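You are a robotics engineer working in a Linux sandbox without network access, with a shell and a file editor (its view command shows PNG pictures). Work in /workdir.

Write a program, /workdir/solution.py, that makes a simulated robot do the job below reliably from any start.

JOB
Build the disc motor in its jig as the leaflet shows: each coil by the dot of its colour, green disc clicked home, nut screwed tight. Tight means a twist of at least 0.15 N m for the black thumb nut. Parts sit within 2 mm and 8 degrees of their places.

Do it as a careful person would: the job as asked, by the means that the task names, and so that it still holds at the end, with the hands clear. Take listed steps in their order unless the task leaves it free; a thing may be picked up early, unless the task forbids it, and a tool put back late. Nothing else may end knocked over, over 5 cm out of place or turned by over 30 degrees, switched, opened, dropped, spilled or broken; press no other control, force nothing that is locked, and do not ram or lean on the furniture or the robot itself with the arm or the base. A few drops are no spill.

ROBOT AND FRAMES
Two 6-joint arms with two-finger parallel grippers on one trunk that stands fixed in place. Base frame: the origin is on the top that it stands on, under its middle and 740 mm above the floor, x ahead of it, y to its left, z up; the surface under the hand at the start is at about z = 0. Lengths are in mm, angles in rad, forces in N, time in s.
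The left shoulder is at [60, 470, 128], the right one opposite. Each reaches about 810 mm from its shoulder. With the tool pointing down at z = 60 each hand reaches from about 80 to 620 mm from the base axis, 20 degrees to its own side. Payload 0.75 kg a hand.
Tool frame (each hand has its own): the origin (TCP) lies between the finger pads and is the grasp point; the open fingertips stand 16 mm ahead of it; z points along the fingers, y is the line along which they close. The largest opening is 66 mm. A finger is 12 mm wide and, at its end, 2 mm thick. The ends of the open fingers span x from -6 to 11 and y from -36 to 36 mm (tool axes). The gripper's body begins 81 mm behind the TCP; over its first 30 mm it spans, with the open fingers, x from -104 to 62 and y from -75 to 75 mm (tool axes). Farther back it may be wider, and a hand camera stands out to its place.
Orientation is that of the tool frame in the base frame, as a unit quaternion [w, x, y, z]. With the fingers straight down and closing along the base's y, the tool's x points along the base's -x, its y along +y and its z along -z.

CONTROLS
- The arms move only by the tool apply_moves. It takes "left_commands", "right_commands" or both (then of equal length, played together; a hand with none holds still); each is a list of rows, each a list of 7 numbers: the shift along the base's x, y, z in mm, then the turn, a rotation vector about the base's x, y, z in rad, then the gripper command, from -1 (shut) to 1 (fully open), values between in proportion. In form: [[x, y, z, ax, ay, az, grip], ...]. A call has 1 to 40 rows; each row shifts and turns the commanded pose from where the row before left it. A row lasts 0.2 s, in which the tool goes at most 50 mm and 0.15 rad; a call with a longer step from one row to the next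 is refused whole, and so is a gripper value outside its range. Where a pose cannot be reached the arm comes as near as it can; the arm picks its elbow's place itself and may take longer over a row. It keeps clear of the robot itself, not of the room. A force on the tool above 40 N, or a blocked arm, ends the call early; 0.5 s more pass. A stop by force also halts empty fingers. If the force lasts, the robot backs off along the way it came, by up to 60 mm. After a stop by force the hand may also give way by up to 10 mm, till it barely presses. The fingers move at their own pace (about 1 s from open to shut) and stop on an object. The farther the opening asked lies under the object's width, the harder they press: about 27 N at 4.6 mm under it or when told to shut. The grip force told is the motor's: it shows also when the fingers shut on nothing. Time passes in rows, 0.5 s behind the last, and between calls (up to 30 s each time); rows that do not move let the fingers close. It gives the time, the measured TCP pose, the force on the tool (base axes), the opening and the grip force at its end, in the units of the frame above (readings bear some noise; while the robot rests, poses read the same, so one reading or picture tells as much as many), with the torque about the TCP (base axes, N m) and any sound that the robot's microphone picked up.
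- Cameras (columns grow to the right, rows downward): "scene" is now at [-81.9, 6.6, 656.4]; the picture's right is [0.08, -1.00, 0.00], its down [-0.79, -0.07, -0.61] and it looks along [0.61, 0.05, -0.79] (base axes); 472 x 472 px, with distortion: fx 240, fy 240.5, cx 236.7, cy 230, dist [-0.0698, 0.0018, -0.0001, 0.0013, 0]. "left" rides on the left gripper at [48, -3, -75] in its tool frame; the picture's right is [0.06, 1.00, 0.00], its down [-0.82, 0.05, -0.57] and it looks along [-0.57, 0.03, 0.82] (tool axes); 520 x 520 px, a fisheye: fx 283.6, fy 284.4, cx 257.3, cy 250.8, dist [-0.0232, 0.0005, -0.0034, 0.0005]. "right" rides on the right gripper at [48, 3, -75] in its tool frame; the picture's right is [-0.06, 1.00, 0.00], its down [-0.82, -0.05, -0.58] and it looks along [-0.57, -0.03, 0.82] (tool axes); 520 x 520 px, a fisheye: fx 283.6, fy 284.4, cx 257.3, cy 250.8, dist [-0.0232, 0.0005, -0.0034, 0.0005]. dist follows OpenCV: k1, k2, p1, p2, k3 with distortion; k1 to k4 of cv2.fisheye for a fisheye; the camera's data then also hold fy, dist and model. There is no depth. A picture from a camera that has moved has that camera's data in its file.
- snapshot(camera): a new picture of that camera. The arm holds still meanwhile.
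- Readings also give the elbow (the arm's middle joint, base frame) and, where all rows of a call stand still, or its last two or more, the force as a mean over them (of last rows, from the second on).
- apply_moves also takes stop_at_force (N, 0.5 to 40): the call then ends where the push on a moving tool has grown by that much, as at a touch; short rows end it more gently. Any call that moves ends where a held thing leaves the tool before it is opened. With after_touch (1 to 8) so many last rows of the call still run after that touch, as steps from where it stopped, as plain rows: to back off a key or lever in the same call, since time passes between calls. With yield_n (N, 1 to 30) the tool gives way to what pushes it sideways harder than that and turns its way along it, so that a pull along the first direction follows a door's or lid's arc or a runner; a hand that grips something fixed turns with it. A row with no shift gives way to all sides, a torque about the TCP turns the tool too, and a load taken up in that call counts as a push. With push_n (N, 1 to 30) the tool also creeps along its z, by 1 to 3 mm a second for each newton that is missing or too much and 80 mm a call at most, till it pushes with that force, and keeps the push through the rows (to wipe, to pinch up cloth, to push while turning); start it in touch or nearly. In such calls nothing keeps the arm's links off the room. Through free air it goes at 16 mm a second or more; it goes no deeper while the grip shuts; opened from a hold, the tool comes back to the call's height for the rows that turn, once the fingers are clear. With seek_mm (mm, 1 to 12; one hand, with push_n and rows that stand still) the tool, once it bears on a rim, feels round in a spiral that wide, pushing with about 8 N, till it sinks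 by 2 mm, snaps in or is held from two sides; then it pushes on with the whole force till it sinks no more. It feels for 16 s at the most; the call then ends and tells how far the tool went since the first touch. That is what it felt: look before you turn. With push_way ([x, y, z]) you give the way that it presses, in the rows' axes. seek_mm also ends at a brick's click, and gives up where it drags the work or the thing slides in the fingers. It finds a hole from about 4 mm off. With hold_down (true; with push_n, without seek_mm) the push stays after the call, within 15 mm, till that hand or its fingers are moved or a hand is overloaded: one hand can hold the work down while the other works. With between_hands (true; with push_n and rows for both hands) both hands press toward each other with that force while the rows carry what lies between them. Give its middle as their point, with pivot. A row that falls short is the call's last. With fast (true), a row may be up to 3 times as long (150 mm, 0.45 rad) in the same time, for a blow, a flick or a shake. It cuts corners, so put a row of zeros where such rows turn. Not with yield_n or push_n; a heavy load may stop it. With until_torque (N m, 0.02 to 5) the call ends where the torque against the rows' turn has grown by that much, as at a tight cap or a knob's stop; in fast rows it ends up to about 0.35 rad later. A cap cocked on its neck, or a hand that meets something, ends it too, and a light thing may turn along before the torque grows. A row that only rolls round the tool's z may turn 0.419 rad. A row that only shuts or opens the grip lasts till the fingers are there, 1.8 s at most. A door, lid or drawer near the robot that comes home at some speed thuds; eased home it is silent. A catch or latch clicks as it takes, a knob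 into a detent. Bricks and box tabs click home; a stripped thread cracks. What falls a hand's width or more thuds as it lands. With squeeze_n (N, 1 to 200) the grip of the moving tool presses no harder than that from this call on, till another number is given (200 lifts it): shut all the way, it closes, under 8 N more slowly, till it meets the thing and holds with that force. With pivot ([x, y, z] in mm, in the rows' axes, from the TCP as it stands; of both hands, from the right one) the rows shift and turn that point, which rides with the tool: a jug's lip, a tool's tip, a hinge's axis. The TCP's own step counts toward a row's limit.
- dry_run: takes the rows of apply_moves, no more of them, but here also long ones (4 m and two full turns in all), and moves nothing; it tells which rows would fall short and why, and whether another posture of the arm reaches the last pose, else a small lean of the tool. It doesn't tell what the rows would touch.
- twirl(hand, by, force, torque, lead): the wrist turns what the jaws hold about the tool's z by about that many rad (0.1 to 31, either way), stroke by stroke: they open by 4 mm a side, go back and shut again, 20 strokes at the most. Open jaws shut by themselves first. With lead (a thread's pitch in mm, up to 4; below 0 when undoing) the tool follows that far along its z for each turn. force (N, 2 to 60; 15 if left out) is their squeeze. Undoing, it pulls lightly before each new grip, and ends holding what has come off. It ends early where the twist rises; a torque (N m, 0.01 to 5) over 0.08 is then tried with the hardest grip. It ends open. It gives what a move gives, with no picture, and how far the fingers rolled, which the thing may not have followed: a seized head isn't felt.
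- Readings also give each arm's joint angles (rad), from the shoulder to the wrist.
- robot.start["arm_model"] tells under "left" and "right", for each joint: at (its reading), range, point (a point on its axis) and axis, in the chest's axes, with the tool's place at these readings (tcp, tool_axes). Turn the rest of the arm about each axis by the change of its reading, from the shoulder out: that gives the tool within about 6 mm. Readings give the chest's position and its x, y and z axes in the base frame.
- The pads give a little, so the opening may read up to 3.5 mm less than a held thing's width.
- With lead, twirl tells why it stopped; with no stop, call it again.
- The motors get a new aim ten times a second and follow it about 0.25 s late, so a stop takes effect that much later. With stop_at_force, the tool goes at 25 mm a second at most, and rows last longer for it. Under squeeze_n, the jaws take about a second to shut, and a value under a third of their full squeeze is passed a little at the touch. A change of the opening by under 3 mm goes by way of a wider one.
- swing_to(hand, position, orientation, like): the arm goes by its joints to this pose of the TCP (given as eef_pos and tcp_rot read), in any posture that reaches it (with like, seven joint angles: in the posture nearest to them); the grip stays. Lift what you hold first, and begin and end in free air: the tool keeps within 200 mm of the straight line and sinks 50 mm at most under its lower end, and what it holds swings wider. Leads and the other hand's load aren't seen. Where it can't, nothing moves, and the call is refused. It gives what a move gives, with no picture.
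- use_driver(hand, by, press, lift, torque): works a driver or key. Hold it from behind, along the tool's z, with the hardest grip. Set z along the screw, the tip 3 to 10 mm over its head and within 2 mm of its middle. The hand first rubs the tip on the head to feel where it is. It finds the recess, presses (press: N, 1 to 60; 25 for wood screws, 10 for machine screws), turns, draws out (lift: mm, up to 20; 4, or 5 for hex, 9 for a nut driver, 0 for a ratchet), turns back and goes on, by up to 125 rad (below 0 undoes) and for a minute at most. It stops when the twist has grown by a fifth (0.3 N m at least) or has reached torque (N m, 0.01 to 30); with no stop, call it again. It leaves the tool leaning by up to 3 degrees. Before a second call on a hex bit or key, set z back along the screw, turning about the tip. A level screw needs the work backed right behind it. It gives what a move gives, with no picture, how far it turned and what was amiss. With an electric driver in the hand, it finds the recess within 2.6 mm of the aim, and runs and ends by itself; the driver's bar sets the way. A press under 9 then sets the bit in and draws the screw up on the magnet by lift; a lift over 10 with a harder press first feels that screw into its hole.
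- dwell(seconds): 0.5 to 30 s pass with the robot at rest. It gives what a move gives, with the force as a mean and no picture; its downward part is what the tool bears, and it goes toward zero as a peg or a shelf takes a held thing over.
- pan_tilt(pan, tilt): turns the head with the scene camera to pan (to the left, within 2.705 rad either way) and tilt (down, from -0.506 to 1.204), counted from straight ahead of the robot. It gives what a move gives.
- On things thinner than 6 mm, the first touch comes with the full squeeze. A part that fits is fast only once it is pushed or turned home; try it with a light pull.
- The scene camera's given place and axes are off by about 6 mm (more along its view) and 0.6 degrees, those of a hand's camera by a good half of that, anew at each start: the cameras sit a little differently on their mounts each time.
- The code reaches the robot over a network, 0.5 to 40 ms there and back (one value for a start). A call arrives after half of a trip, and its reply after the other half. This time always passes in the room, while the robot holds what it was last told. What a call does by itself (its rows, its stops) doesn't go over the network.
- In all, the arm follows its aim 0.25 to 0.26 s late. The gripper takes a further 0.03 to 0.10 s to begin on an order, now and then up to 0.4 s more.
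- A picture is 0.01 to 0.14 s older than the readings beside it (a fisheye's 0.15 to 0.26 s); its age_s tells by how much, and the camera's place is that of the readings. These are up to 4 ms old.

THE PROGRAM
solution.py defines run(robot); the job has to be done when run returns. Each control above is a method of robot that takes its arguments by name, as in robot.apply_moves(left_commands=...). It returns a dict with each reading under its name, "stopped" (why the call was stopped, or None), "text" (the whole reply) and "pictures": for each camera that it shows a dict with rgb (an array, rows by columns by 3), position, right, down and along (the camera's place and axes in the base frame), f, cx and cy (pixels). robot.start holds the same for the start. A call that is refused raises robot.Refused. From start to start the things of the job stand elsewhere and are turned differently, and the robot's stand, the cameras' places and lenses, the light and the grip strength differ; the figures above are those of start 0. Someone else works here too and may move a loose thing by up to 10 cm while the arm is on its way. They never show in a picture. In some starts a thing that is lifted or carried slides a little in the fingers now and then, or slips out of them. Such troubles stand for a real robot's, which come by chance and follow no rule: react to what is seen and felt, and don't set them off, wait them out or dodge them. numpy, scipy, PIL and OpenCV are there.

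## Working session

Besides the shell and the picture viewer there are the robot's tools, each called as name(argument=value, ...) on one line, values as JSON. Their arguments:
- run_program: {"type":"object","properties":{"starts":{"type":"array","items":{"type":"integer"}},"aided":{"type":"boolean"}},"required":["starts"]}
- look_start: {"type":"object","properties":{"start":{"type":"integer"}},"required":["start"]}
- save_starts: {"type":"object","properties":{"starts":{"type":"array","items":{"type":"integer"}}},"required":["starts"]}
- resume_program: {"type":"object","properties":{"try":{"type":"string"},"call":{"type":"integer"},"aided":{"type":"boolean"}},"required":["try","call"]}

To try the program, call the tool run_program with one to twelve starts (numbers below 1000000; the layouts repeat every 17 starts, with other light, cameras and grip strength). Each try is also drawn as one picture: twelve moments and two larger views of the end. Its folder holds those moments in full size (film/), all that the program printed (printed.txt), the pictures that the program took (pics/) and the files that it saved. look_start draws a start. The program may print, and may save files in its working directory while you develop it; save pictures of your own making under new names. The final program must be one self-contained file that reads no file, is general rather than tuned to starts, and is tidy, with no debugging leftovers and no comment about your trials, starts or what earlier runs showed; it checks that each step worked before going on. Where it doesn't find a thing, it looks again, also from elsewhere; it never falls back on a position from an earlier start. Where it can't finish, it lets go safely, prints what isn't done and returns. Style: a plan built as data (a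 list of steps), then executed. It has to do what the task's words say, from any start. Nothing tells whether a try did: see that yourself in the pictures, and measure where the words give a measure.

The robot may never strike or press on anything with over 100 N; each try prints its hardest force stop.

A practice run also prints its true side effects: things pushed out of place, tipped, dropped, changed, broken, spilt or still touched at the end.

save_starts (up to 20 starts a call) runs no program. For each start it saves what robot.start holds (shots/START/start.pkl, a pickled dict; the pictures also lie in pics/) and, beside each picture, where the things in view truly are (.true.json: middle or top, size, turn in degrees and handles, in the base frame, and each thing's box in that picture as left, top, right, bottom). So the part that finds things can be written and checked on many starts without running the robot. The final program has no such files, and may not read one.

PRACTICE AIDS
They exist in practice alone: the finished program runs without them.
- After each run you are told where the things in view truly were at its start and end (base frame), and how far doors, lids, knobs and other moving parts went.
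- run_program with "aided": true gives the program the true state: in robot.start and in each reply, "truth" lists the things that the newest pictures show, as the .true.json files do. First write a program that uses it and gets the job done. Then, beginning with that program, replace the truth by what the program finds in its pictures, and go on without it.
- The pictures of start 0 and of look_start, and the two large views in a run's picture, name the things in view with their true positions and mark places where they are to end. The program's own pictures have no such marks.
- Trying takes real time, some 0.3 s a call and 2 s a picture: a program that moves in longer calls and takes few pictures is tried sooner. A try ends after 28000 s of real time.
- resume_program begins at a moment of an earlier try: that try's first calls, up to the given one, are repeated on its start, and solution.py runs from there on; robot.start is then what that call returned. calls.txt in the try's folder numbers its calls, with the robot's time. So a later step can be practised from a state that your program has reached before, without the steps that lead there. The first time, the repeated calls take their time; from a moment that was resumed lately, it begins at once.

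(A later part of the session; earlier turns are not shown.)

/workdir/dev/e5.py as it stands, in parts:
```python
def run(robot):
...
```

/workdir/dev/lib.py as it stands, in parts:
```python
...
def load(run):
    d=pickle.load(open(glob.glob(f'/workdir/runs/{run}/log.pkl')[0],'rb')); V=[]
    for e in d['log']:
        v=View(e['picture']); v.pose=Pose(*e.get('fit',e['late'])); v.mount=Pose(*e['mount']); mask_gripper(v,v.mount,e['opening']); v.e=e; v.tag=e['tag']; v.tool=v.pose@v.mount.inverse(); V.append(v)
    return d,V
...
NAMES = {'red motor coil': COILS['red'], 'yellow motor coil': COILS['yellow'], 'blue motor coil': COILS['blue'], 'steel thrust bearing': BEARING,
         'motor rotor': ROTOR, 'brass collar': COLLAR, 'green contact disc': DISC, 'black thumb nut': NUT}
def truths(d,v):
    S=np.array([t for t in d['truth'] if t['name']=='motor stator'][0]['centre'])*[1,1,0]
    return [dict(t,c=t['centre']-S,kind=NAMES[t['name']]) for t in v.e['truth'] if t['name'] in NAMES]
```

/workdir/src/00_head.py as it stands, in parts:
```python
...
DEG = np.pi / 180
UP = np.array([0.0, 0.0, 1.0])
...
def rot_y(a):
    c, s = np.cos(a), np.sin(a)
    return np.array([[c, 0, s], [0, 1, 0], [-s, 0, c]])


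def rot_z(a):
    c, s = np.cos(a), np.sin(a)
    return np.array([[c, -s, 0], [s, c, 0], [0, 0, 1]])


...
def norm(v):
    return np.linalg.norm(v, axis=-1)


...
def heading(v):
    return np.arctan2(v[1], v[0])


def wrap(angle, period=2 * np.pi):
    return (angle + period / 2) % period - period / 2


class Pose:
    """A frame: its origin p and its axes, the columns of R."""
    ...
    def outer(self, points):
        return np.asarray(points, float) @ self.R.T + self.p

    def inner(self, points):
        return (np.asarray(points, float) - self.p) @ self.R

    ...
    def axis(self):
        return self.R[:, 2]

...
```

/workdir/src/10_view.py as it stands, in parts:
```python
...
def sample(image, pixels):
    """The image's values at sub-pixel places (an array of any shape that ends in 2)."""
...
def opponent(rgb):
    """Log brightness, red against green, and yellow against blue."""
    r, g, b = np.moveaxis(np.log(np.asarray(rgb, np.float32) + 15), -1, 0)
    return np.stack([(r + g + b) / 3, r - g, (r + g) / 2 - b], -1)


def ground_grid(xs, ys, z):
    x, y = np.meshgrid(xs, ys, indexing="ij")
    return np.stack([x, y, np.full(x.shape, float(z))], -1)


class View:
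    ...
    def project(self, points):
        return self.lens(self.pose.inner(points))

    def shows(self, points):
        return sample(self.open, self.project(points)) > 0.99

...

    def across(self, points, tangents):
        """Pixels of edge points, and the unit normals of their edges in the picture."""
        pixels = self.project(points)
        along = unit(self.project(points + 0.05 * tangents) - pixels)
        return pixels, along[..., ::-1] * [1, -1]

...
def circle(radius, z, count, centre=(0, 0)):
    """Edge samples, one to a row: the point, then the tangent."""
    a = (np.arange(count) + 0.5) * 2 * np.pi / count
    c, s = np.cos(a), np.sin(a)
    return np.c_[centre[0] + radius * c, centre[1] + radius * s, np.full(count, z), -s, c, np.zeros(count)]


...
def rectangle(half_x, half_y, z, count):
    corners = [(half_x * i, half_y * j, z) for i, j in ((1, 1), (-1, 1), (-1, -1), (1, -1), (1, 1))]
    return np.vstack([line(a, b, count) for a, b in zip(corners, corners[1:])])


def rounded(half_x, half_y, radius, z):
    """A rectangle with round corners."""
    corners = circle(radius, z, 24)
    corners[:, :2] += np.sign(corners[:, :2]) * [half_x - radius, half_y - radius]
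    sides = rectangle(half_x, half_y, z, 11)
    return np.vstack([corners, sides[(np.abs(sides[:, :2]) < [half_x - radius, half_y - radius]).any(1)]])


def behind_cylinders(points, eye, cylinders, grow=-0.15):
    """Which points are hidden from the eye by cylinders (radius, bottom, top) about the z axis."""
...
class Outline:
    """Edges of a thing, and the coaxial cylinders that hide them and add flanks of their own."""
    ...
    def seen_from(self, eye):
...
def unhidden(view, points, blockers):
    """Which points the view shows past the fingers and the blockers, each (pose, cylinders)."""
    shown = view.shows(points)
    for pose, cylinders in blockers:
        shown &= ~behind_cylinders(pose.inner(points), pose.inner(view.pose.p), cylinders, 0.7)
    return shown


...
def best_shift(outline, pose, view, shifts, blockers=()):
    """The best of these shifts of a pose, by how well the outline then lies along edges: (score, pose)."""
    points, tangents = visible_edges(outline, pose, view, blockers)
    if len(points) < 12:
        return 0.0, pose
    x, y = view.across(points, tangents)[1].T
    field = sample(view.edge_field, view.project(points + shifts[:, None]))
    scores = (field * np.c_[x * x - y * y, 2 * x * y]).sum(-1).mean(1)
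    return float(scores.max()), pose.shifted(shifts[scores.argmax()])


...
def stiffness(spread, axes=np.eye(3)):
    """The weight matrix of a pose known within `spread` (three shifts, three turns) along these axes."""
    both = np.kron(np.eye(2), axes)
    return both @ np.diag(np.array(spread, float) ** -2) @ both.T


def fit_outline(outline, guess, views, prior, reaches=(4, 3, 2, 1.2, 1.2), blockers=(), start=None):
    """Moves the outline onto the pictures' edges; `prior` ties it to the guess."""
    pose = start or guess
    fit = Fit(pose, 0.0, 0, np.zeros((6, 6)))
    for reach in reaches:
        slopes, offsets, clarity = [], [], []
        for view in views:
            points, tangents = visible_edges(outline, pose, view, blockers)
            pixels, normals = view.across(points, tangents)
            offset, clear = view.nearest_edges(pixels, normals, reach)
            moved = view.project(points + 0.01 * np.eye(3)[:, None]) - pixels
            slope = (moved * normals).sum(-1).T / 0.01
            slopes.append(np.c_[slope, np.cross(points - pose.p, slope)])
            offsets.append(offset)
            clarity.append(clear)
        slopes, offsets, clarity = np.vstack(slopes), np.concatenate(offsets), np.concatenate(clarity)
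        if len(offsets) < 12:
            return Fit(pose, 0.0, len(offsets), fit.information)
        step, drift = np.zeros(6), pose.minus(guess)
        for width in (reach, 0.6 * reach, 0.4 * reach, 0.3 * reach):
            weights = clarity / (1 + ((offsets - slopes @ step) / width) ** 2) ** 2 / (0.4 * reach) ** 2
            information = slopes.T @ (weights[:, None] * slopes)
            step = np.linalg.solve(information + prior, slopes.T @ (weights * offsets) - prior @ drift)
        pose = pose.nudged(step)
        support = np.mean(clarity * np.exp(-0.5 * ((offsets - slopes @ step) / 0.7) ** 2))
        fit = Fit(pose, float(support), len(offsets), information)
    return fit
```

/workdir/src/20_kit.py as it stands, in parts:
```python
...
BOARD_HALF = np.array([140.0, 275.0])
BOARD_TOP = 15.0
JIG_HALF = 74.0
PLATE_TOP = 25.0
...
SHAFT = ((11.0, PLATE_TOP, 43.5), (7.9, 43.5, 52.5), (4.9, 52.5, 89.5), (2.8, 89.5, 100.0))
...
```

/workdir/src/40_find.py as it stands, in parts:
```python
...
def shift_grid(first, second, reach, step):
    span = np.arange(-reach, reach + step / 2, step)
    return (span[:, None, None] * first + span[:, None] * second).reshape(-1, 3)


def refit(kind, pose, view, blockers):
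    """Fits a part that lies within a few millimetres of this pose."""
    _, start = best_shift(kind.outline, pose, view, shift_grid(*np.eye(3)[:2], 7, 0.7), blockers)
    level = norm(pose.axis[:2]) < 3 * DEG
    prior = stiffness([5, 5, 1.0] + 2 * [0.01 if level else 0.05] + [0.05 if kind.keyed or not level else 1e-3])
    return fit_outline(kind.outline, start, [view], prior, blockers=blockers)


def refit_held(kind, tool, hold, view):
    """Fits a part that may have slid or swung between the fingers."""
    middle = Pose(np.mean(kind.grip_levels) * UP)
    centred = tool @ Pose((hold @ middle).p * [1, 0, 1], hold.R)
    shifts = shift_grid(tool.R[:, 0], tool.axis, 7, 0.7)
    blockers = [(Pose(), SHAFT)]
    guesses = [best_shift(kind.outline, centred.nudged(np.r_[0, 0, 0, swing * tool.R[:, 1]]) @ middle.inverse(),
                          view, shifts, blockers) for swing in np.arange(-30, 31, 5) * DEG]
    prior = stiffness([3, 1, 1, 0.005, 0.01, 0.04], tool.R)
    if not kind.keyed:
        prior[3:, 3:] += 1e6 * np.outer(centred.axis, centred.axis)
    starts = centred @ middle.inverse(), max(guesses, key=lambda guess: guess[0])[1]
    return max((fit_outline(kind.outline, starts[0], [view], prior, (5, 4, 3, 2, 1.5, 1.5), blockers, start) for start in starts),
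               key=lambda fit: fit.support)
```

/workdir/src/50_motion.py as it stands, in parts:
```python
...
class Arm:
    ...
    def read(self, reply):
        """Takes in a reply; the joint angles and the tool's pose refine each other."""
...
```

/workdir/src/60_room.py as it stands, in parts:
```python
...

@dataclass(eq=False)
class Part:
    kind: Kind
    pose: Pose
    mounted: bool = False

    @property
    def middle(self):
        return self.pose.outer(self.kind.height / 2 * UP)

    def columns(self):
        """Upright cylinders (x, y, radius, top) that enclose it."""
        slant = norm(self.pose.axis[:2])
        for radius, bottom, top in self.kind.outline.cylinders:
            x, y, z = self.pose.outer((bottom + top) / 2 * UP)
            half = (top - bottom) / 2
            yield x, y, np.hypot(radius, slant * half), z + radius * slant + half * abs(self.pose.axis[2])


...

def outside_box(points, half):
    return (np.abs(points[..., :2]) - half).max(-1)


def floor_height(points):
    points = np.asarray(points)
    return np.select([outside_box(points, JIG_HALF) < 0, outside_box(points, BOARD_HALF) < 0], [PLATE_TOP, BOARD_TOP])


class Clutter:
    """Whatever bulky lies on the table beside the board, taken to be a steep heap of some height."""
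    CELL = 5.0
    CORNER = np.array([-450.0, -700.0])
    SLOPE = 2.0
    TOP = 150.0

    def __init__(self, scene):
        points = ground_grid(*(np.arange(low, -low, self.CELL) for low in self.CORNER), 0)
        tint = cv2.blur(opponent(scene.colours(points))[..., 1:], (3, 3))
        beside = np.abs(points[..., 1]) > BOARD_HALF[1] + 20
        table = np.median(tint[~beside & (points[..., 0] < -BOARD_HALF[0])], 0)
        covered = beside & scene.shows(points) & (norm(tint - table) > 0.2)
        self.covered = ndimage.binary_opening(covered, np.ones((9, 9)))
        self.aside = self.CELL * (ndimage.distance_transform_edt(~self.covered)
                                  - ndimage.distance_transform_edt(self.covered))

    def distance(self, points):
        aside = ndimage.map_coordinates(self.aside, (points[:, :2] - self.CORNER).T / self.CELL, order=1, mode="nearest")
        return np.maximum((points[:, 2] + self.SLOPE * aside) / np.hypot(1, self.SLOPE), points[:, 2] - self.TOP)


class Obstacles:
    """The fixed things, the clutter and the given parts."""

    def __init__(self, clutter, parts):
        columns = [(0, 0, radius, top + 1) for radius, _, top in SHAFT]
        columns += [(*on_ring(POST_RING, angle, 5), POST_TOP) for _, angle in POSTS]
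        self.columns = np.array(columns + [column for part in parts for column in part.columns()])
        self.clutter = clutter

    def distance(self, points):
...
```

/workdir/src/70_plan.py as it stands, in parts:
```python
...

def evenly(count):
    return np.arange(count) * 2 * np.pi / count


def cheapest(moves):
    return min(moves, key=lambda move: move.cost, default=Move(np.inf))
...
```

```bash
cd /workdir && python - <<'EOF'
s=open('src/20_kit.py').read()
i=s.index('@dataclass(eq=False)')
s=s[:i]+'''def outside_box(points, half):
    return (np.abs(points[..., :2]) - half).max(-1)


def floor_height(points):
    points = np.asarray(points)
    return np.select([outside_box(points, JIG_HALF) < 0, outside_box(points, BOARD_HALF) < 0], [PLATE_TOP, BOARD_TOP])


@dataclass
class Paint:
    """A colour as it differs from the board's, how widely it varies, and points of a part that bear it."""
    colour: tuple
    spread: tuple
    points: np.ndarray

    def match(self, colours):
        return 1 / (1 + norm((colours - np.float32(self.colour)) / np.float32(self.spread)) ** 6)


@dataclass(eq=False)
class Kind:
    """A sort of part.  Its frame lies in the middle of its underside, with z along its axis."""
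    name: str
    outline: Outline
    paint: Paint
    grip_width: float
    grip_levels: tuple
    keyed: bool = False
    reversible: bool = False

    @cached_property
    def radius(self):
        return max(radius for radius, _, _ in self.outline.cylinders)

    @cached_property
    def middle(self):
        return (self.outline.cylinders[0][1] + self.outline.cylinders[-1][2]) / 2 * UP

    @cached_property
    def skin(self):
        return np.vstack([circle(radius, z, 8 + int(radius / 3))[:, :3]
                          for radius, *levels in self.outline.cylinders for z in levels])


def rings(count, *circles):
    return np.vstack([circle(radius, z, count, *centre) for radius, z, *centre in circles])


def turned_outline(cylinders, more):
    rims = [circle(radius, z, int(8 * radius ** 0.6)) for radius, *levels in cylinders for z in levels]
    return Outline(np.vstack([*rims, more]), cylinders)


def coil(name, colour, spread):
    edges = [rounded(13, 12, 9, 18.2), rounded(13, 12, 9, 0.5), circle(10.8, 4, 30), rectangle(11.9, 5.33, 19, 8),
             rectangle(4, 4, 19, 4), rectangle(4, 4, 0, 4), rings(10, (2.8, 19.1, (0, 8.6)), (2.8, 19.1, (0, -8.6)))]
    outline = Outline(np.vstack(edges), ((12, 0, 1.5), (10.8, 1.5, 17.3), (12, 17.3, 18.8)))
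    painted = np.vstack([rings(16, (10.8, 7), (10.8, 12)), rings(3, (1, 19.1, (0, 8.6)), (1, 19.1, (0, -8.6)))])
    return Kind(name, outline, Paint(colour, spread, painted), 26, (0, 19), keyed=True)


COILS = {"red": coil("red coil", (-0.3, 0.85, 0.5), (1.5, 0.55, 0.5)),
         "yellow": coil("yellow coil", (0, 0.2, 1.05), (1.5, 0.25, 0.65)),
         "blue": coil("blue coil", (-0.3, -0.26, -0.58), (1.5, 0.3, 0.4))}
DISC = Kind("green disc",
            turned_outline(((52.5, 0, 3.7), (15, 3.7, 12.8)),
                           rings(24, (8.5, 12.8), *((radius, 3.7) for radius in (29, 31, 37, 39, 45, 47)))),
            Paint((-0.2, -0.45, 0.23), (1, 0.32, 0.12), rings(12, (22, 3.7), (34, 3.7), (42, 3.7), (50, 3.7))),
            30, (3.7, 13))
BEARING = Kind("bearing", turned_outline(((12.75, 0.2, 8.7),), rings(20, (5.25, 8.7), (5.25, 0.2))),
               Paint((0.2, 0.085, 0.13), (0.8, 0.06, 0.09), rings(12, (9, 8.7), (9, 0.2), (12.75, 1.5), (12.75, 7.5))),
               26, (0, 9), reversible=True)
ROTOR = Kind("rotor", turned_outline(((52.6, 0, 8), (22, 8, 33.7)), circle(5.3, 33.7, 20)),
             Paint((-0.2, 0.14, 0.23), (0.8, 0.06, 0.08), rings(16, (32, 8), (46, 8))), 44, (16, 34))
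COLLAR = Kind("collar", turned_outline(((10.9, 0.3, 8.7),), rings(20, (5.3, 8.7), (5.3, 0.3))),
              Paint((0, 0.2, 0.76), (1.2, 0.25, 0.38), rings(12, (8, 8.7), (8, 0.3), (10.9, 4.5))),
              22, (0, 9), reversible=True)
NUT = Kind("nut", turned_outline(((13, 0.5, 13.1),), circle(2.9, 0.5, 24)),
           Paint((-0.7, 0.075, 0.11), (0.6, 0.06, 0.08), rings(10, (1, 13.1), (9, 13.1), (9, 0.5), (13, 7))),
           28, (0, 13))
'''
open('src/20_kit.py','w').write(s)
s=open('src/60_room.py').read()
i=s.index('def outside_box'); j=s.index('class Clutter')
s=s[:i]+s[j:]
s=s.replace("self.kind.height / 2 * UP","self.kind.middle").replace("    mounted: bool = False\n","    merit: float = 0.0\n    mounted: bool = False\n")
open('src/60_room.py','w').write(s)
EOF
cat > src/65_search.py <<'EOF'
# ---------------------------------------------------------------- searching a picture for parts

def evenly(count):
    return np.arange(count) * 2 * np.pi / count


def resting_ways(kind, spot):
    """The ways a part may lie near this spot, as pairs of its axes and its lowest level; upright ones first."""
    around = spot + circle(kind.radius + 8, 0, 16)[:, :3]
    levels = floor_height(around)
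    rolls = [rot_z(roll) for roll in evenly(12 if kind.keyed else 1) / 2]
    yield [(roll, level) for roll in rolls for level in set(levels)]
    small = kind.radius < 20
    tilts = [rot_y(np.pi)] + [rot_z(a) @ rot_y(np.pi / 2) for a in evenly(20)] if small else []
    ways = [(tilt @ roll, level) for tilt in tilts for roll in rolls[::3] for level in set(levels)]
    if np.ptp(levels):
        downhill = heading((levels.mean() - levels) @ around)
        downhill -= wrap(downhill, np.pi / 2)
        leans = [lean + flip for lean in (28, 40, 52, 64) for flip in (0, 180)] if small else (8, 13)
        ways += [(rot_z(downhill) @ rot_y(lean * DEG) @ roll, levels.min()) for lean in leans for roll in rolls]
    yield ways


class Search:
    """Finds parts in one view: by their paint where to look, and by their outline what lies there and how."""
    RANGE = 340.0
    CELL = 2.5

    def __init__(self, view, blockers):
        self.view, self.blockers = view, blockers
        self.ground = ground_grid(np.arange(-330, 185, self.CELL), np.arange(-420, 420, self.CELL), 0)
        self.ground[..., 2] = floor_height(self.ground) + 8
        self.shown = view.shows(self.ground) & (norm(self.ground - view.pose.p) < self.RANGE)
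        board = view.shows(self.ground) & (floor_height(self.ground) == BOARD_TOP)
        self.pixels = view.project(self.ground)
        self.colours = opponent(view.smooth)
        if board.any():
            self.colours -= np.median(sample(self.colours, self.pixels[board]), 0)

    def spots(self, kind, taken):
        """Places that show much of the kind's paint, away from the taken parts."""
        paint = sample(kind.paint.match(self.colours), self.pixels) * self.shown
        painted = paint > 0.1
        paint[painted] *= unhidden(self.view, self.ground[painted], self.blockers + [part.blocker for part in taken])
        density = cv2.GaussianBlur(paint, (0, 0), 0.55 * kind.radius / self.CELL)
        while density.max() > (0.07 if kind.keyed else 0.2):
            spot = self.ground.reshape(-1, 3)[density.argmax()]
            density[norm(self.ground - spot) < 1.5 * kind.radius] = 0
            yield spot

    def painted_share(self, kind, pose):
        points = kind.paint.points[:, :3]
        points = pose.outer(points[~behind_cylinders(points, pose.inner(self.view.pose.p), kind.outline.cylinders)])
        points = points[unhidden(self.view, points, self.blockers)]
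        return kind.paint.match(sample(self.colours, self.view.project(points))).sum() / (len(points) + 1)

    def identify(self, kind, spot):
        """The likeliest part of this kind in the line of sight to the spot."""
        eye, best = self.view.pose.p, Part(kind, Pose(spot))
        shifts = shift_grid(*np.eye(3)[:2], 6 + 0.4 * kind.radius, norm(spot - eye) / 160)
        for ways in resting_ways(kind, spot):
            guesses = []
            for axes, level in ways:
                height = level - ((kind.skin - kind.middle) @ axes[2]).min()
                middle = eye + (spot - eye) * (height - eye[2]) / (spot - eye)[2]
                score, pose = best_shift(kind.outline, Pose(middle - axes @ kind.middle, axes), self.view, shifts, self.blockers)
                guesses.append((score + 0.3 * self.painted_share(kind, pose), pose))
            for _, pose in sorted(guesses, key=lambda guess: -guess[0])[:4]:
                fit = fit_lying(kind, pose, self.view, self.blockers)
                edges = best_shift(kind.outline, fit.pose, self.view, np.zeros((1, 3)), self.blockers)[0]
                share = fit.count / len(kind.outline.seen_from(fit.pose.inner(eye)))
                paint = self.painted_share(kind, fit.pose)
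                merit = (edges + fit.support) / 2 * min(1, 0.4 + paint) * min(1, 0.15 + share)
                if merit > best.merit:
                    best = Part(kind, fit.pose, merit); best.dbg = (edges, fit.support, paint, share)
        return best
EOF
python - <<'EOF'
s=open('/workdir/src/40_find.py').read()
i=s.index('def refit(kind'); j=s.index('def refit_held')
s=s[:i]+'''def fit_lying(kind, pose, view, blockers):
    """Fits a part that rests about so; unless it lies flat, its lean is free."""
    flat = norm(pose.axis[:2]) < 3 * DEG and kind.radius < 20
    prior = stiffness([5, 5, 1.0 if flat else 1.5] + 2 * [0.01 if flat else 0.06] + [0.12])
    if not kind.keyed:
        prior[3:, 3:] += 1e6 * np.outer(pose.axis, pose.axis)
    return fit_outline(kind.outline, pose, [view], prior, (3, 2, 2, 1.2, 1.2), blockers)


def refit(kind, pose, view, blockers):
    """Fits a part that lies within a few millimetres of this pose."""
    _, start = best_shift(kind.outline, pose, view, shift_grid(*np.eye(3)[:2], 7, 0.7), blockers)
    return fit_lying(kind, start, view, blockers)


'''+s[j:]
open('/workdir/src/40_find.py','w').write(s)
s=open('/workdir/src/60_room.py').read()
s=s.replace('''    def columns(self)''','''    @property
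    def blocker(self):
        return self.pose, self.kind.outline.cylinders

    def columns(self)''')
open('/workdir/src/60_room.py','w').write(s)
s=open('/workdir/src/70_plan.py').read()
s=s.replace('''def evenly(count):
    return np.arange(count) * 2 * np.pi / count


''','')
open('/workdir/src/70_plan.py','w').write(s)
EOF
cd dev; cat > d11.py <<'EOF'
from lib import *
rows=[]
for s in sys.argv[1:]:
    d,V=load(f'022_start{s}'); t0=time.time()
    for i,v in enumerate(V):
        if v.tag!='survey': continue
        S=Search(v,[(Pose(),SHAFT)]); T=truths(d,v)
        for K in NAMES.values():
            for spot in S.spots(K,[]):
                if outside_box(spot,JIG_HALF)<0 and K in (BEARING,NUT): continue
                p=S.identify(K,spot)
                if p.merit<=0: continue
                t=min(T,key=lambda t:norm(t['c']-p.middle)); e=norm(t['c']-p.middle)
                rows.append((K.name,t['kind'] is K and e<7,p.merit,np.array(p.dbg),s,i,p.middle,p.pose.tilt/DEG,t['kind'].name if e<t['kind'].radius+10 else '-',t['tilt'],e,norm(p.middle-v.pose.p)))
    print(s,time.time()-t0)
pickle.dump(rows,open('/tmp/rows%s.pkl'%sys.argv[1],'wb'))
EOF
cat > d12.py <<'EOF'
from lib import *
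rows=sum([pickle.load(open(f,'rb')) for f in glob.glob('/tmp/rows*.pkl')],[])
def pr(r): print('   ',r[1],'%.2f'%r[2],r[3],r[4],r[5],r[6].round(),'tilt %.0f'%r[7],r[8],r[9],'e %.1f d %.0f'%r[10:])
for K in NAMES.values():
    R=sorted([r for r in rows if r[0]==K.name],key=lambda r:-r[2]); T=[r for r in R if r[1] and r[3][3]>0.8]; F=[r for r in R if not r[1] and r[8]!=K.name]
    print(K.name,len(T),len(F),np.percentile([r[2] for r in T],[0,10,50,90]))
    for r in T[-1:]+F[:2]: pr(r)
    for r in T:
        if abs(r[7]-r[9])>6 and not (K.reversible and abs(180-r[7]-r[9])<6): pr(r)
EOF
(OMP_NUM_THREADS=1 python d11.py 0 1 2 & OMP_NUM_THREADS=1 python d11.py 4 8 11; wait); python d12.py
```

```text
Still running in the background as job /tmp/bash_jobs.1000/91a52501a492 (pid 3725).
```

```bash
cat /tmp/bash_jobs.1000/91a52501a492/stdout /tmp/bash_jobs.1000/91a52501a492/stderr; cd /workdir/dev; cat > d13.py <<'EOF'
from lib import *
import cProfile,pstats
d,V=load('022_start2'); v=[v for v in V if v.tag=='survey'][3]
S=Search(v,[(Pose(),SHAFT)])
for K in NAMES.values(): print(K.name,[tuple(s[:2].astype(int).tolist()) for s in S.spots(K,[])])
K=COILS['yellow']; sp=list(S.spots(K,[]))
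cProfile.run('S.identify(K,sp[0]);S.identify(K,sp[1])','/tmp/prof'); pstats.Stats('/tmp/prof').sort_stats('tottime').print_stats(8)
EOF
python d13.py | cut -c1-400
```

```text
red coil [(-35, 197), (-5, 65), (-12, 197), (-7, -42), (-40, 215), (-15, 50), (-42, 2), (-30, 37), (5, 50), (20, 37), (30, 5), (-17, -27), (-47, 20), (-17, 75), (-32, -12), (-60, 155), (-170, 117), (2, -27), (-52, 37), (7, 75), (-25, 182), (15, 20), (20, -10)]
yellow coil [(-162, 117), (-62, 157), (-55, 37), (-150, 67), (-157, 135), (-25, 40), (-45, 5), (17, 40), (30, 2), (-17, -25), (-52, 142), (-40, 27), (-10, 50), (22, 22), (-35, -10), (7, 55), (-172, 102), (-67, 175), (40, -12), (-60, 20), (-40, 50), (-65, 52), (-20, 197), (-10, 30), (0, -30), (-25, 60), (27, 55), (-60, 70), (-17, -5), (42, 65), (-152, 102), (17, 70), (-10, 70), (-40, 70), (-62, 0),
blue coil [(-35, 112), (-55, -20), (-17, 107), (-20, 87), (42, 37), (-45, 97), (-255, 80), (-252, 105), (-237, 75), (-205, 127), (-195, 212), (-87, 290), (-237, 180), (-197, 192), (-245, 200), (-222, 85), (-277, 122), (-222, 190), (-237, 95), (-195, 142), (-72, 300), (-267, 95), (-250, 60), (-222, 132), (-255, 185), (-287, 150), (-227, 207), (-237, 115), (-210, 110), (-155, 182), (-227, 165), (-27
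bearing [(-47, 60), (35, 60), (-47, -42), (-12, 20), (-65, 7), (-27, 65), (15, 65), (-67, 57), (-67, -40), (52, 50), (52, 17), (-27, -45), (-67, 27), (-67, -12), (7, 20), (-22, 2), (-57, 75), (42, 75), (-75, 42), (-130, 27), (-127, -15), (-127, 7), (75, 245), (47, -2), (-37, -25), (-75, -55), (-35, 45), (-12, -15), (35, 40), (0, 75), (-32, 20), (-57, -60), (65, 35), (22, 80), (20, 5), (-35, 80), (
rotor [(-15, 27)]
collar [(-162, 115), (-55, 37), (-150, 67), (-62, 155)]
green disc []
nut [(75, 245), (2, 35), (-35, 20), (37, 17), (-35, -20), (-2, -35), (30, -15), (55, 245), (-27, 80)]
Wed Dec 23 03:33:49 2026    /tmp/prof

         186142 function calls in 1.753 seconds

   Ordered by: internal time
   List reduced from 176 to 8 due to restriction <8>

   ncalls  tottime  percall  cumtime  percall filename:lineno(function)
     1568    0.445    0.000    0.537    0.000 /workdir/src/10_view.py:41(lens)
     6814    0.234    0.000    0.234    0.000 {method 'reduce' of 'numpy.ufunc' objects}
      208    0.169    0.001    1.325    0.006 /workdir/src/10_view.py:184(best_shift)
     1008    0.147    0.000    0.164    0.000 /workdir/src/10_view.py:133(behind_cylinders)
     3072    0.122    0.000    0.128    0.000 /workdir/src/00_head.py:82(inner)
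      992    0.102    0.000    0.102    0.000 {remap}
      992    0.027    0.000    0.156    0.000 /workdir/src/10_view.py:3(sample)
```

```bash
kill -- -$(cat /tmp/bash_jobs.1000/91a52501a492/pid); cd /workdir && python - <<'EOF'
s=open('src/20_kit.py').read()
s=s.replace("return 1 / (1 + norm((colours - np.float32(self.colour)) / np.float32(self.spread)) ** 6)","return np.clip(3.5 - 3 * norm((colours - np.float32(self.colour)) / np.float32(self.spread)), 0, 1)")
open('src/20_kit.py','w').write(s)
s=open('src/10_view.py').read()
s=s.replace('''    x, y = view.across(points, tangents)[1].T
    field = sample(view.edge_field, view.project(points + shifts[:, None]))
    scores = (field * np.c_[x * x - y * y, 2 * x * y]).sum(-1).mean(1)
''','''    pixels, normals = view.across(points, tangents)
    x, y = normals.T
    field = sample(view.edge_field, pixels + np.tensordot(shifts, view.motion(points), 1))
    scores = np.tensordot(field, np.c_[x * x - y * y, 2 * x * y]) / len(points)
''')
s=s.replace('''            moved = view.project(points + 0.01 * np.eye(3)[:, None]) - pixels
            slope = (moved * normals).sum(-1).T / 0.01
''','''            slope = (view.motion(points) * normals).sum(-1).T
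''')
s=s.replace('''    def across(self''','''    def motion(self, points):
        """How the points' pixels move for a millimetre along each axis."""
        return (self.project(points + 0.01 * np.eye(3)[:, None]) - self.project(points)) / 0.01

    def across(self''')
open('src/10_view.py','w').write(s)
EOF
cd dev; python d13.py | cut -c1-300 | head -22; (OMP_NUM_THREADS=1 timeout 500 python d11.py 0 1 2 & OMP_NUM_THREADS=1 timeout 500 python d11.py 4 8 11; wait); python d12.py
```

```text
red coil [(-35, 197), (-5, 65), (-12, 197), (-7, -45), (-40, 215)]
yellow coil [(-162, 117), (-65, 157), (-150, 67), (-55, 37), (-157, 135), (-172, 102), (-55, 172), (-55, 142), (-152, 102), (-177, 127)]
blue coil [(-35, 112), (-55, -20), (-20, 90), (42, 37), (-17, 117), (-45, 97)]
bearing [(-47, 60), (35, 62), (-47, -42), (-27, 65), (-12, 20), (-65, 5), (15, 65), (-67, 60), (-67, -42), (52, 52), (-67, 25), (52, 17), (-27, -45), (7, 20), (-22, 2), (-67, -15), (75, 245), (-57, 75), (-130, 27), (-127, -12), (-127, 7), (-75, 45), (27, 77), (-57, 42), (62, 35), (47, -2), (47, 75),
rotor [(-15, 25)]
collar [(-162, 115), (-55, 37), (-150, 67), (-62, 152)]
green disc []
nut [(75, 245), (2, 35), (-35, 20), (37, 17), (-35, -20), (30, -15), (-2, -35), (55, 245), (-25, 80)]
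Wed Dec 23 03:34:01 2026    /tmp/prof

         207199 function calls in 1.007 seconds

   Ordered by: internal time
   List reduced from 185 to 8 due to restriction <8>

   ncalls  tottime  percall  cumtime  percall filename:lineno(function)
     1008    0.150    0.000    0.174    0.000 /workdir/src/10_view.py:137(behind_cylinders)
      992    0.099    0.000    0.099    0.000 {remap}
     1856    0.088    0.000    0.171    0.000 /workdir/src/10_view.py:41(lens)
     6398    0.063    0.000    0.063    0.000 {method 'reduce' of 'numpy.ufunc' objects}
      208    0.036    0.000    0.569    0.003 /workdir/src/10_view.py:188(best_shift)
4 90.94477438926697
8 84.80374717712402
11 72.90139555931091
0 97.3733880519867
1 77.23542380332947
2 85.0021870136261
red coil 83 34 [0.25 0.33 0.72 0.8 ]
    True 0.25 [0.29 0.39 0.32 1.  ] 1 16 [ 68. 126.  24.] tilt 0 red coil 0 e 6.3 d 195
    False 0.39 [0.71 0.75 0.45 0.47] 8 10 [  6. -57.  29.] tilt 40 - 0 e 126.8 d 301
    False 0.37 [0.55 0.64 0.22 1.  ] 8 10 [131.  77.  14.] tilt 31 - 0 e 34.3 d 353
    True 0.66 [0.62 0.71 0.81 1.  ] 2 17 [-27. 197.  25.] tilt 180 red coil 0 e 2.6 d 270
    True 0.66 [0.62 0.7  0.81 1.  ] 2 17 [-27. 197.  24.] tilt 180 red coil 0 e 2.8 d 271
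    True 0.65 [0.54 0.75 0.77 0.98] 0 14 [111.  95.  24.] tilt 180 red coil 0 e 1.1 d 335
    True 0.64 [0.54 0.75 0.77 0.98] 0 14 [111.  95.  24.] tilt 180 red coil 0 e 1.0 d 335
    True 0.63 [0.54 0.71 0.84 1.  ] 0 17 [  1. 178.  24.] tilt 180 red coil 0 e 1.9 d 297
    True 0.57 [0.47 0.66 0.88 1.  ] 2 17 [ 51. 133.  25.] tilt 180 red coil 0 e 4.4 d 353
    True 0.55 [0.48 0.62 0.82 0.95] 0 14 [109.  95.  25.] tilt 180 red coil 0 e 2.0 d 333
    True 0.47 [0.4  0.54 0.84 1.  ] 0 17 [ -1. 178.  24.] tilt 180 red coil 0 e 1.9 d 296
    True 0.41 [0.4  0.54 0.48 0.91] 0 14 [  2. 183.  27.] tilt 88 red coil 0 e 4.3 d 253
    True 0.38 [0.34 0.43 0.65 1.01] 0 16 [115.  95.  24.] tilt 180 red coil 0 e 4.1 d 228
    True 0.38 [0.38 0.48 0.48 0.93] 0 14 [  3. 183.  27.] tilt 87 red coil 0 e 4.2 d 253
    True 0.37 [0.33 0.42 0.65 1.01] 0 16 [115.  95.  24.] tilt 180 red coil 0 e 4.2 d 228
    True 0.35 [0.32 0.43 0.53 1.  ] 4 17 [-41. 250.  24.] tilt 180 red coil 0 e 3.7 d 236
    True 0.32 [0.36 0.44 0.41 1.  ] 8 11 [ -4. 212.  28.] tilt 86 red coil 0 e 5.8 d 220
    True 0.32 [0.3  0.54 0.36 1.  ] 2 15 [-24. 200.  25.] tilt 97 red coil 0 e 5.1 d 208
    True 0.30 [0.32 0.4  0.43 1.  ] 8 13 [ -5. 216.  27.] tilt 89 red coil 0 e 5.6 d 274
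    True 0.28 [0.29 0.46 0.36 0.97] 8 11 [-12. 219.  27.] tilt 89 red coil 0 e 5.7 d 216
    True 0.28 [0.29 0.48 0.34 0.99] 8 11 [ -8. 209.  27.] tilt 92 red coil 0 e 5.7 d 219
    True 0.28 [0.34 0.37 0.38 1.  ] 1 15 [-49. 213.  24.] tilt 180 red coil 0 e 2.4 d 194
    True 0.27 [0.27 0.51 0.28 1.  ] 4 18 [-40. 250.  26.] tilt 89 red coil 0 e 4.2 d 191
    True 0.26 [0.25 0.36 0.46 1.  ] 2 15 [-31. 205.  26.] tilt 91 red coil 0 e 6.2 d 203
yellow coil 94 188 [0.2  0.35 0.71 0.79]
    True 0.20 [0.41 0.42 0.08 1.  ] 11 14 [-161.   73.   10.] tilt 0 yellow coil 90 e 3.2 d 263
    False 0.67 [0.74 0.74 0.55 0.8 ] 1 18 [149.  56.  15.] tilt 41 - 180 e 20.9 d 362
    False 0.61 [0.7  0.73 0.45 1.24] 0 18 [153. 168.  12.] tilt 45 collar 53 e 4.1 d 288
    True 0.75 [0.7  0.8  0.82 1.  ] 1 17 [-111.  195.   25.] tilt 180 yellow coil 0 e 1.8 d 240
    True 0.69 [0.63 0.75 0.81 1.  ] 8 14 [-43. 113.  25.] tilt 180 yellow coil 0 e 3.2 d 262
    True 0.49 [0.41 0.57 0.67 1.  ] 8 14 [-42. 110.  28.] tilt 159 yellow coil 0 e 3.8 d 263
    True 0.47 [0.44 0.49 0.78 1.  ] 0 18 [-45. 164.  24.] tilt 180 yellow coil 0 e 2.0 d 221
    True 0.47 [0.33 0.6  0.68 1.  ] 4 14 [-155.  117.   15.] tilt 137 yellow coil 39 e 1.7 d 299
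    True 0.42 [0.42 0.43 0.73 1.  ] 1 14 [-127.   83.   24.] tilt 180 yellow coil 0 e 1.8 d 265
    True 0.39 [0.46 0.37 0.55 1.  ] 0 14 [-99.  25.  24.] tilt 180 yellow coil 0 e 2.2 d 208
    True 0.38 [0.37 0.4  0.61 1.  ] 8 11 [-43. 106.  28.] tilt 24 yellow coil 0 e 6.4 d 229
    True 0.35 [0.36 0.55 0.36 1.  ] 8 12 [-48. 110.  27.] tilt 86 yellow coil 0 e 3.4 d 193
    True 0.31 [0.16 0.47 0.58 1.  ] 4 14 [-159.  113.   12.] tilt 94 yellow coil 39 e 6.2 d 297
    True 0.28 [0.29 0.38 0.45 1.  ] 0 17 [-45. 159.  24.] tilt 180 yellow coil 0 e 6.3 d 282
    True 0.20 [0.41 0.42 0.08 1.  ] 11 14 [-161.   73.   10.] tilt 0 yellow coil 90 e 3.2 d 263
blue coil 76 457 [0.21 0.57 0.67 0.76]
    True 0.21 [0.15 0.32 0.47 1.  ] 0 18 [ -6. 118.  24.] tilt 180 blue coil 0 e 5.9 d 253
    False 0.59 [0.56 0.62 0.75 0.86] 4 18 [  2. 402.  11.] tilt 97 - 180 e 99.1 d 197
    False 0.58 [0.56 0.59 0.75 1.  ] 8 14 [ 18. 426.  10.] tilt 97 - 180 e 117.4 d 219
    True 0.63 [0.54 0.72 0.72 1.  ] 11 14 [  1. 122.  25.] tilt 180 blue coil 0 e 2.7 d 343
    True 0.63 [0.51 0.75 0.71 1.  ] 4 14 [  0. 117.  25.] tilt 180 blue coil 0 e 3.5 d 336
    True 0.63 [0.51 0.75 0.71 1.  ] 4 14 [  1. 117.  24.] tilt 180 blue coil 0 e 3.4 d 337
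    True 0.62 [0.56 0.69 0.65 1.  ] 8 14 [107. 203.  25.] tilt 180 blue coil 0 e 2.5 d 236
    True 0.62 [0.52 0.72 0.69 1.  ] 2 14 [-28. 111.  24.] tilt 180 blue coil 0 e 3.2 d 321
    True 0.62 [0.51 0.72 0.68 1.  ] 2 14 [-28. 110.  24.] tilt 180 blue coil 0 e 3.2 d 321
    True 0.61 [0.51 0.71 0.69 1.  ] 2 14 [-28. 110.  24.] tilt 180 blue coil 0 e 3.2 d 321
    True 0.40 [0.36 0.44 0.75 1.  ] 2 15 [-33. 108.  29.] tilt 22 blue coil 0 e 4.8 d 229
    True 0.26 [0.23 0.39 0.43 1.03] 8 10 [ 13. 112.  26.] tilt 95 blue coil 0 e 3.7 d 250
    True 0.23 [0.24 0.44 0.28 1.  ] 2 15 [-36. 108.  27.] tilt 90 blue coil 0 e 6.0 d 228
    True 0.21 [0.15 0.32 0.47 1.  ] 0 18 [ -6. 118.  24.] tilt 180 blue coil 0 e 5.9 d 253
bearing 14 986 [0.29 0.31 0.56 0.83]
    True 0.29 [0.19 0.39 0.74 1.  ] 1 18 [ 42. 279.  12.] tilt 88 bearing 44 e 6.1 d 194
    False 0.81 [0.88 0.93 0.67 0.75] 1 16 [-128.   19.   12.] tilt 54 - 0 e 65.8 d 291
    False 0.79 [0.78 0.8  0.96 0.88] 8 9 [151. -98.  13.] tilt 46 - 0 e 105.7 d 221
    True 0.36 [0.44 0.66 0.28 0.81] 1 16 [ 49. 280.  13.] tilt 67 bearing 44 e 5.9 d 200
    True 0.35 [0.31 0.39 0.77 1.  ] 0 15 [-113.  136.   27.] tilt 92 bearing 0 e 6.8 d 193
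    True 0.29 [0.19 0.39 0.74 1.  ] 1 18 [ 42. 279.  12.] tilt 88 bearing 44 e 6.1 d 194
rotor 6 10 [0.59 0.6  0.65 0.71]
    True 0.59 [0.58 0.66 0.95 0.8 ] 2 13 [  98. -233.   32.] tilt 0 rotor 0 e 1.8 d 210
    False 0.42 [0.37 0.47 0.73 0.86] 4 15 [  7. -12.  26.] tilt 0 - 0 e 132.4 d 324
    False 0.35 [0.3  0.4  0.78 0.89] 11 15 [ 1. -7. 32.] tilt 1 - 0 e 110.1 d 317
collar 21 155 [0.42 0.56 0.76 0.89]
    True 0.42 [0.4  0.44 0.6  1.  ] 11 15 [-19. 220.  20.] tilt 0 collar 0 e 6.7 d 217
    False 0.54 [0.54 0.61 0.54 1.  ] 11 12 [-112. -265.   26.] tilt 87 green disc 0 e 41.7 d 190
    False 0.52 [0.6  0.66 0.42 1.  ] 4 12 [-154. -216.   10.] tilt 96 green disc 0 e 39.2 d 200
    True 0.63 [0.62 0.64 0.63 1.  ] 4 18 [-61. 169.  25.] tilt 90 collar 0 e 5.0 d 243
    True 0.62 [0.63 0.61 0.63 1.  ] 2 14 [-157.   69.   10.] tilt 92 collar 0 e 5.8 d 262
green disc 8 0 [0.62 0.63 0.73 0.82]
    True 0.62 [0.59 0.64 0.86 0.99] 2 12 [ -72. -166.   22.] tilt 0 green disc 0 e 1.1 d 236
nut 19 106 [0.28 0.54 0.7  0.73]
    True 0.28 [0.26 0.31 0.91 1.  ] 2 16 [ 71. 245.  28.] tilt 88 nut 0 e 5.7 d 182
    False 0.52 [0.52 0.59 0.54 1.  ] 2 13 [  11. -368.   14.] tilt 79 - 0 e 162.0 d 223
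    False 0.48 [0.46 0.51 0.62 1.  ] 11 12 [-111. -224.   30.] tilt 84 green disc 0 e 7.8 d 192
    True 0.28 [0.26 0.31 0.91 1.  ] 2 16 [ 71. 245.  28.] tilt 88 nut 0 e 5.7 d 182
```

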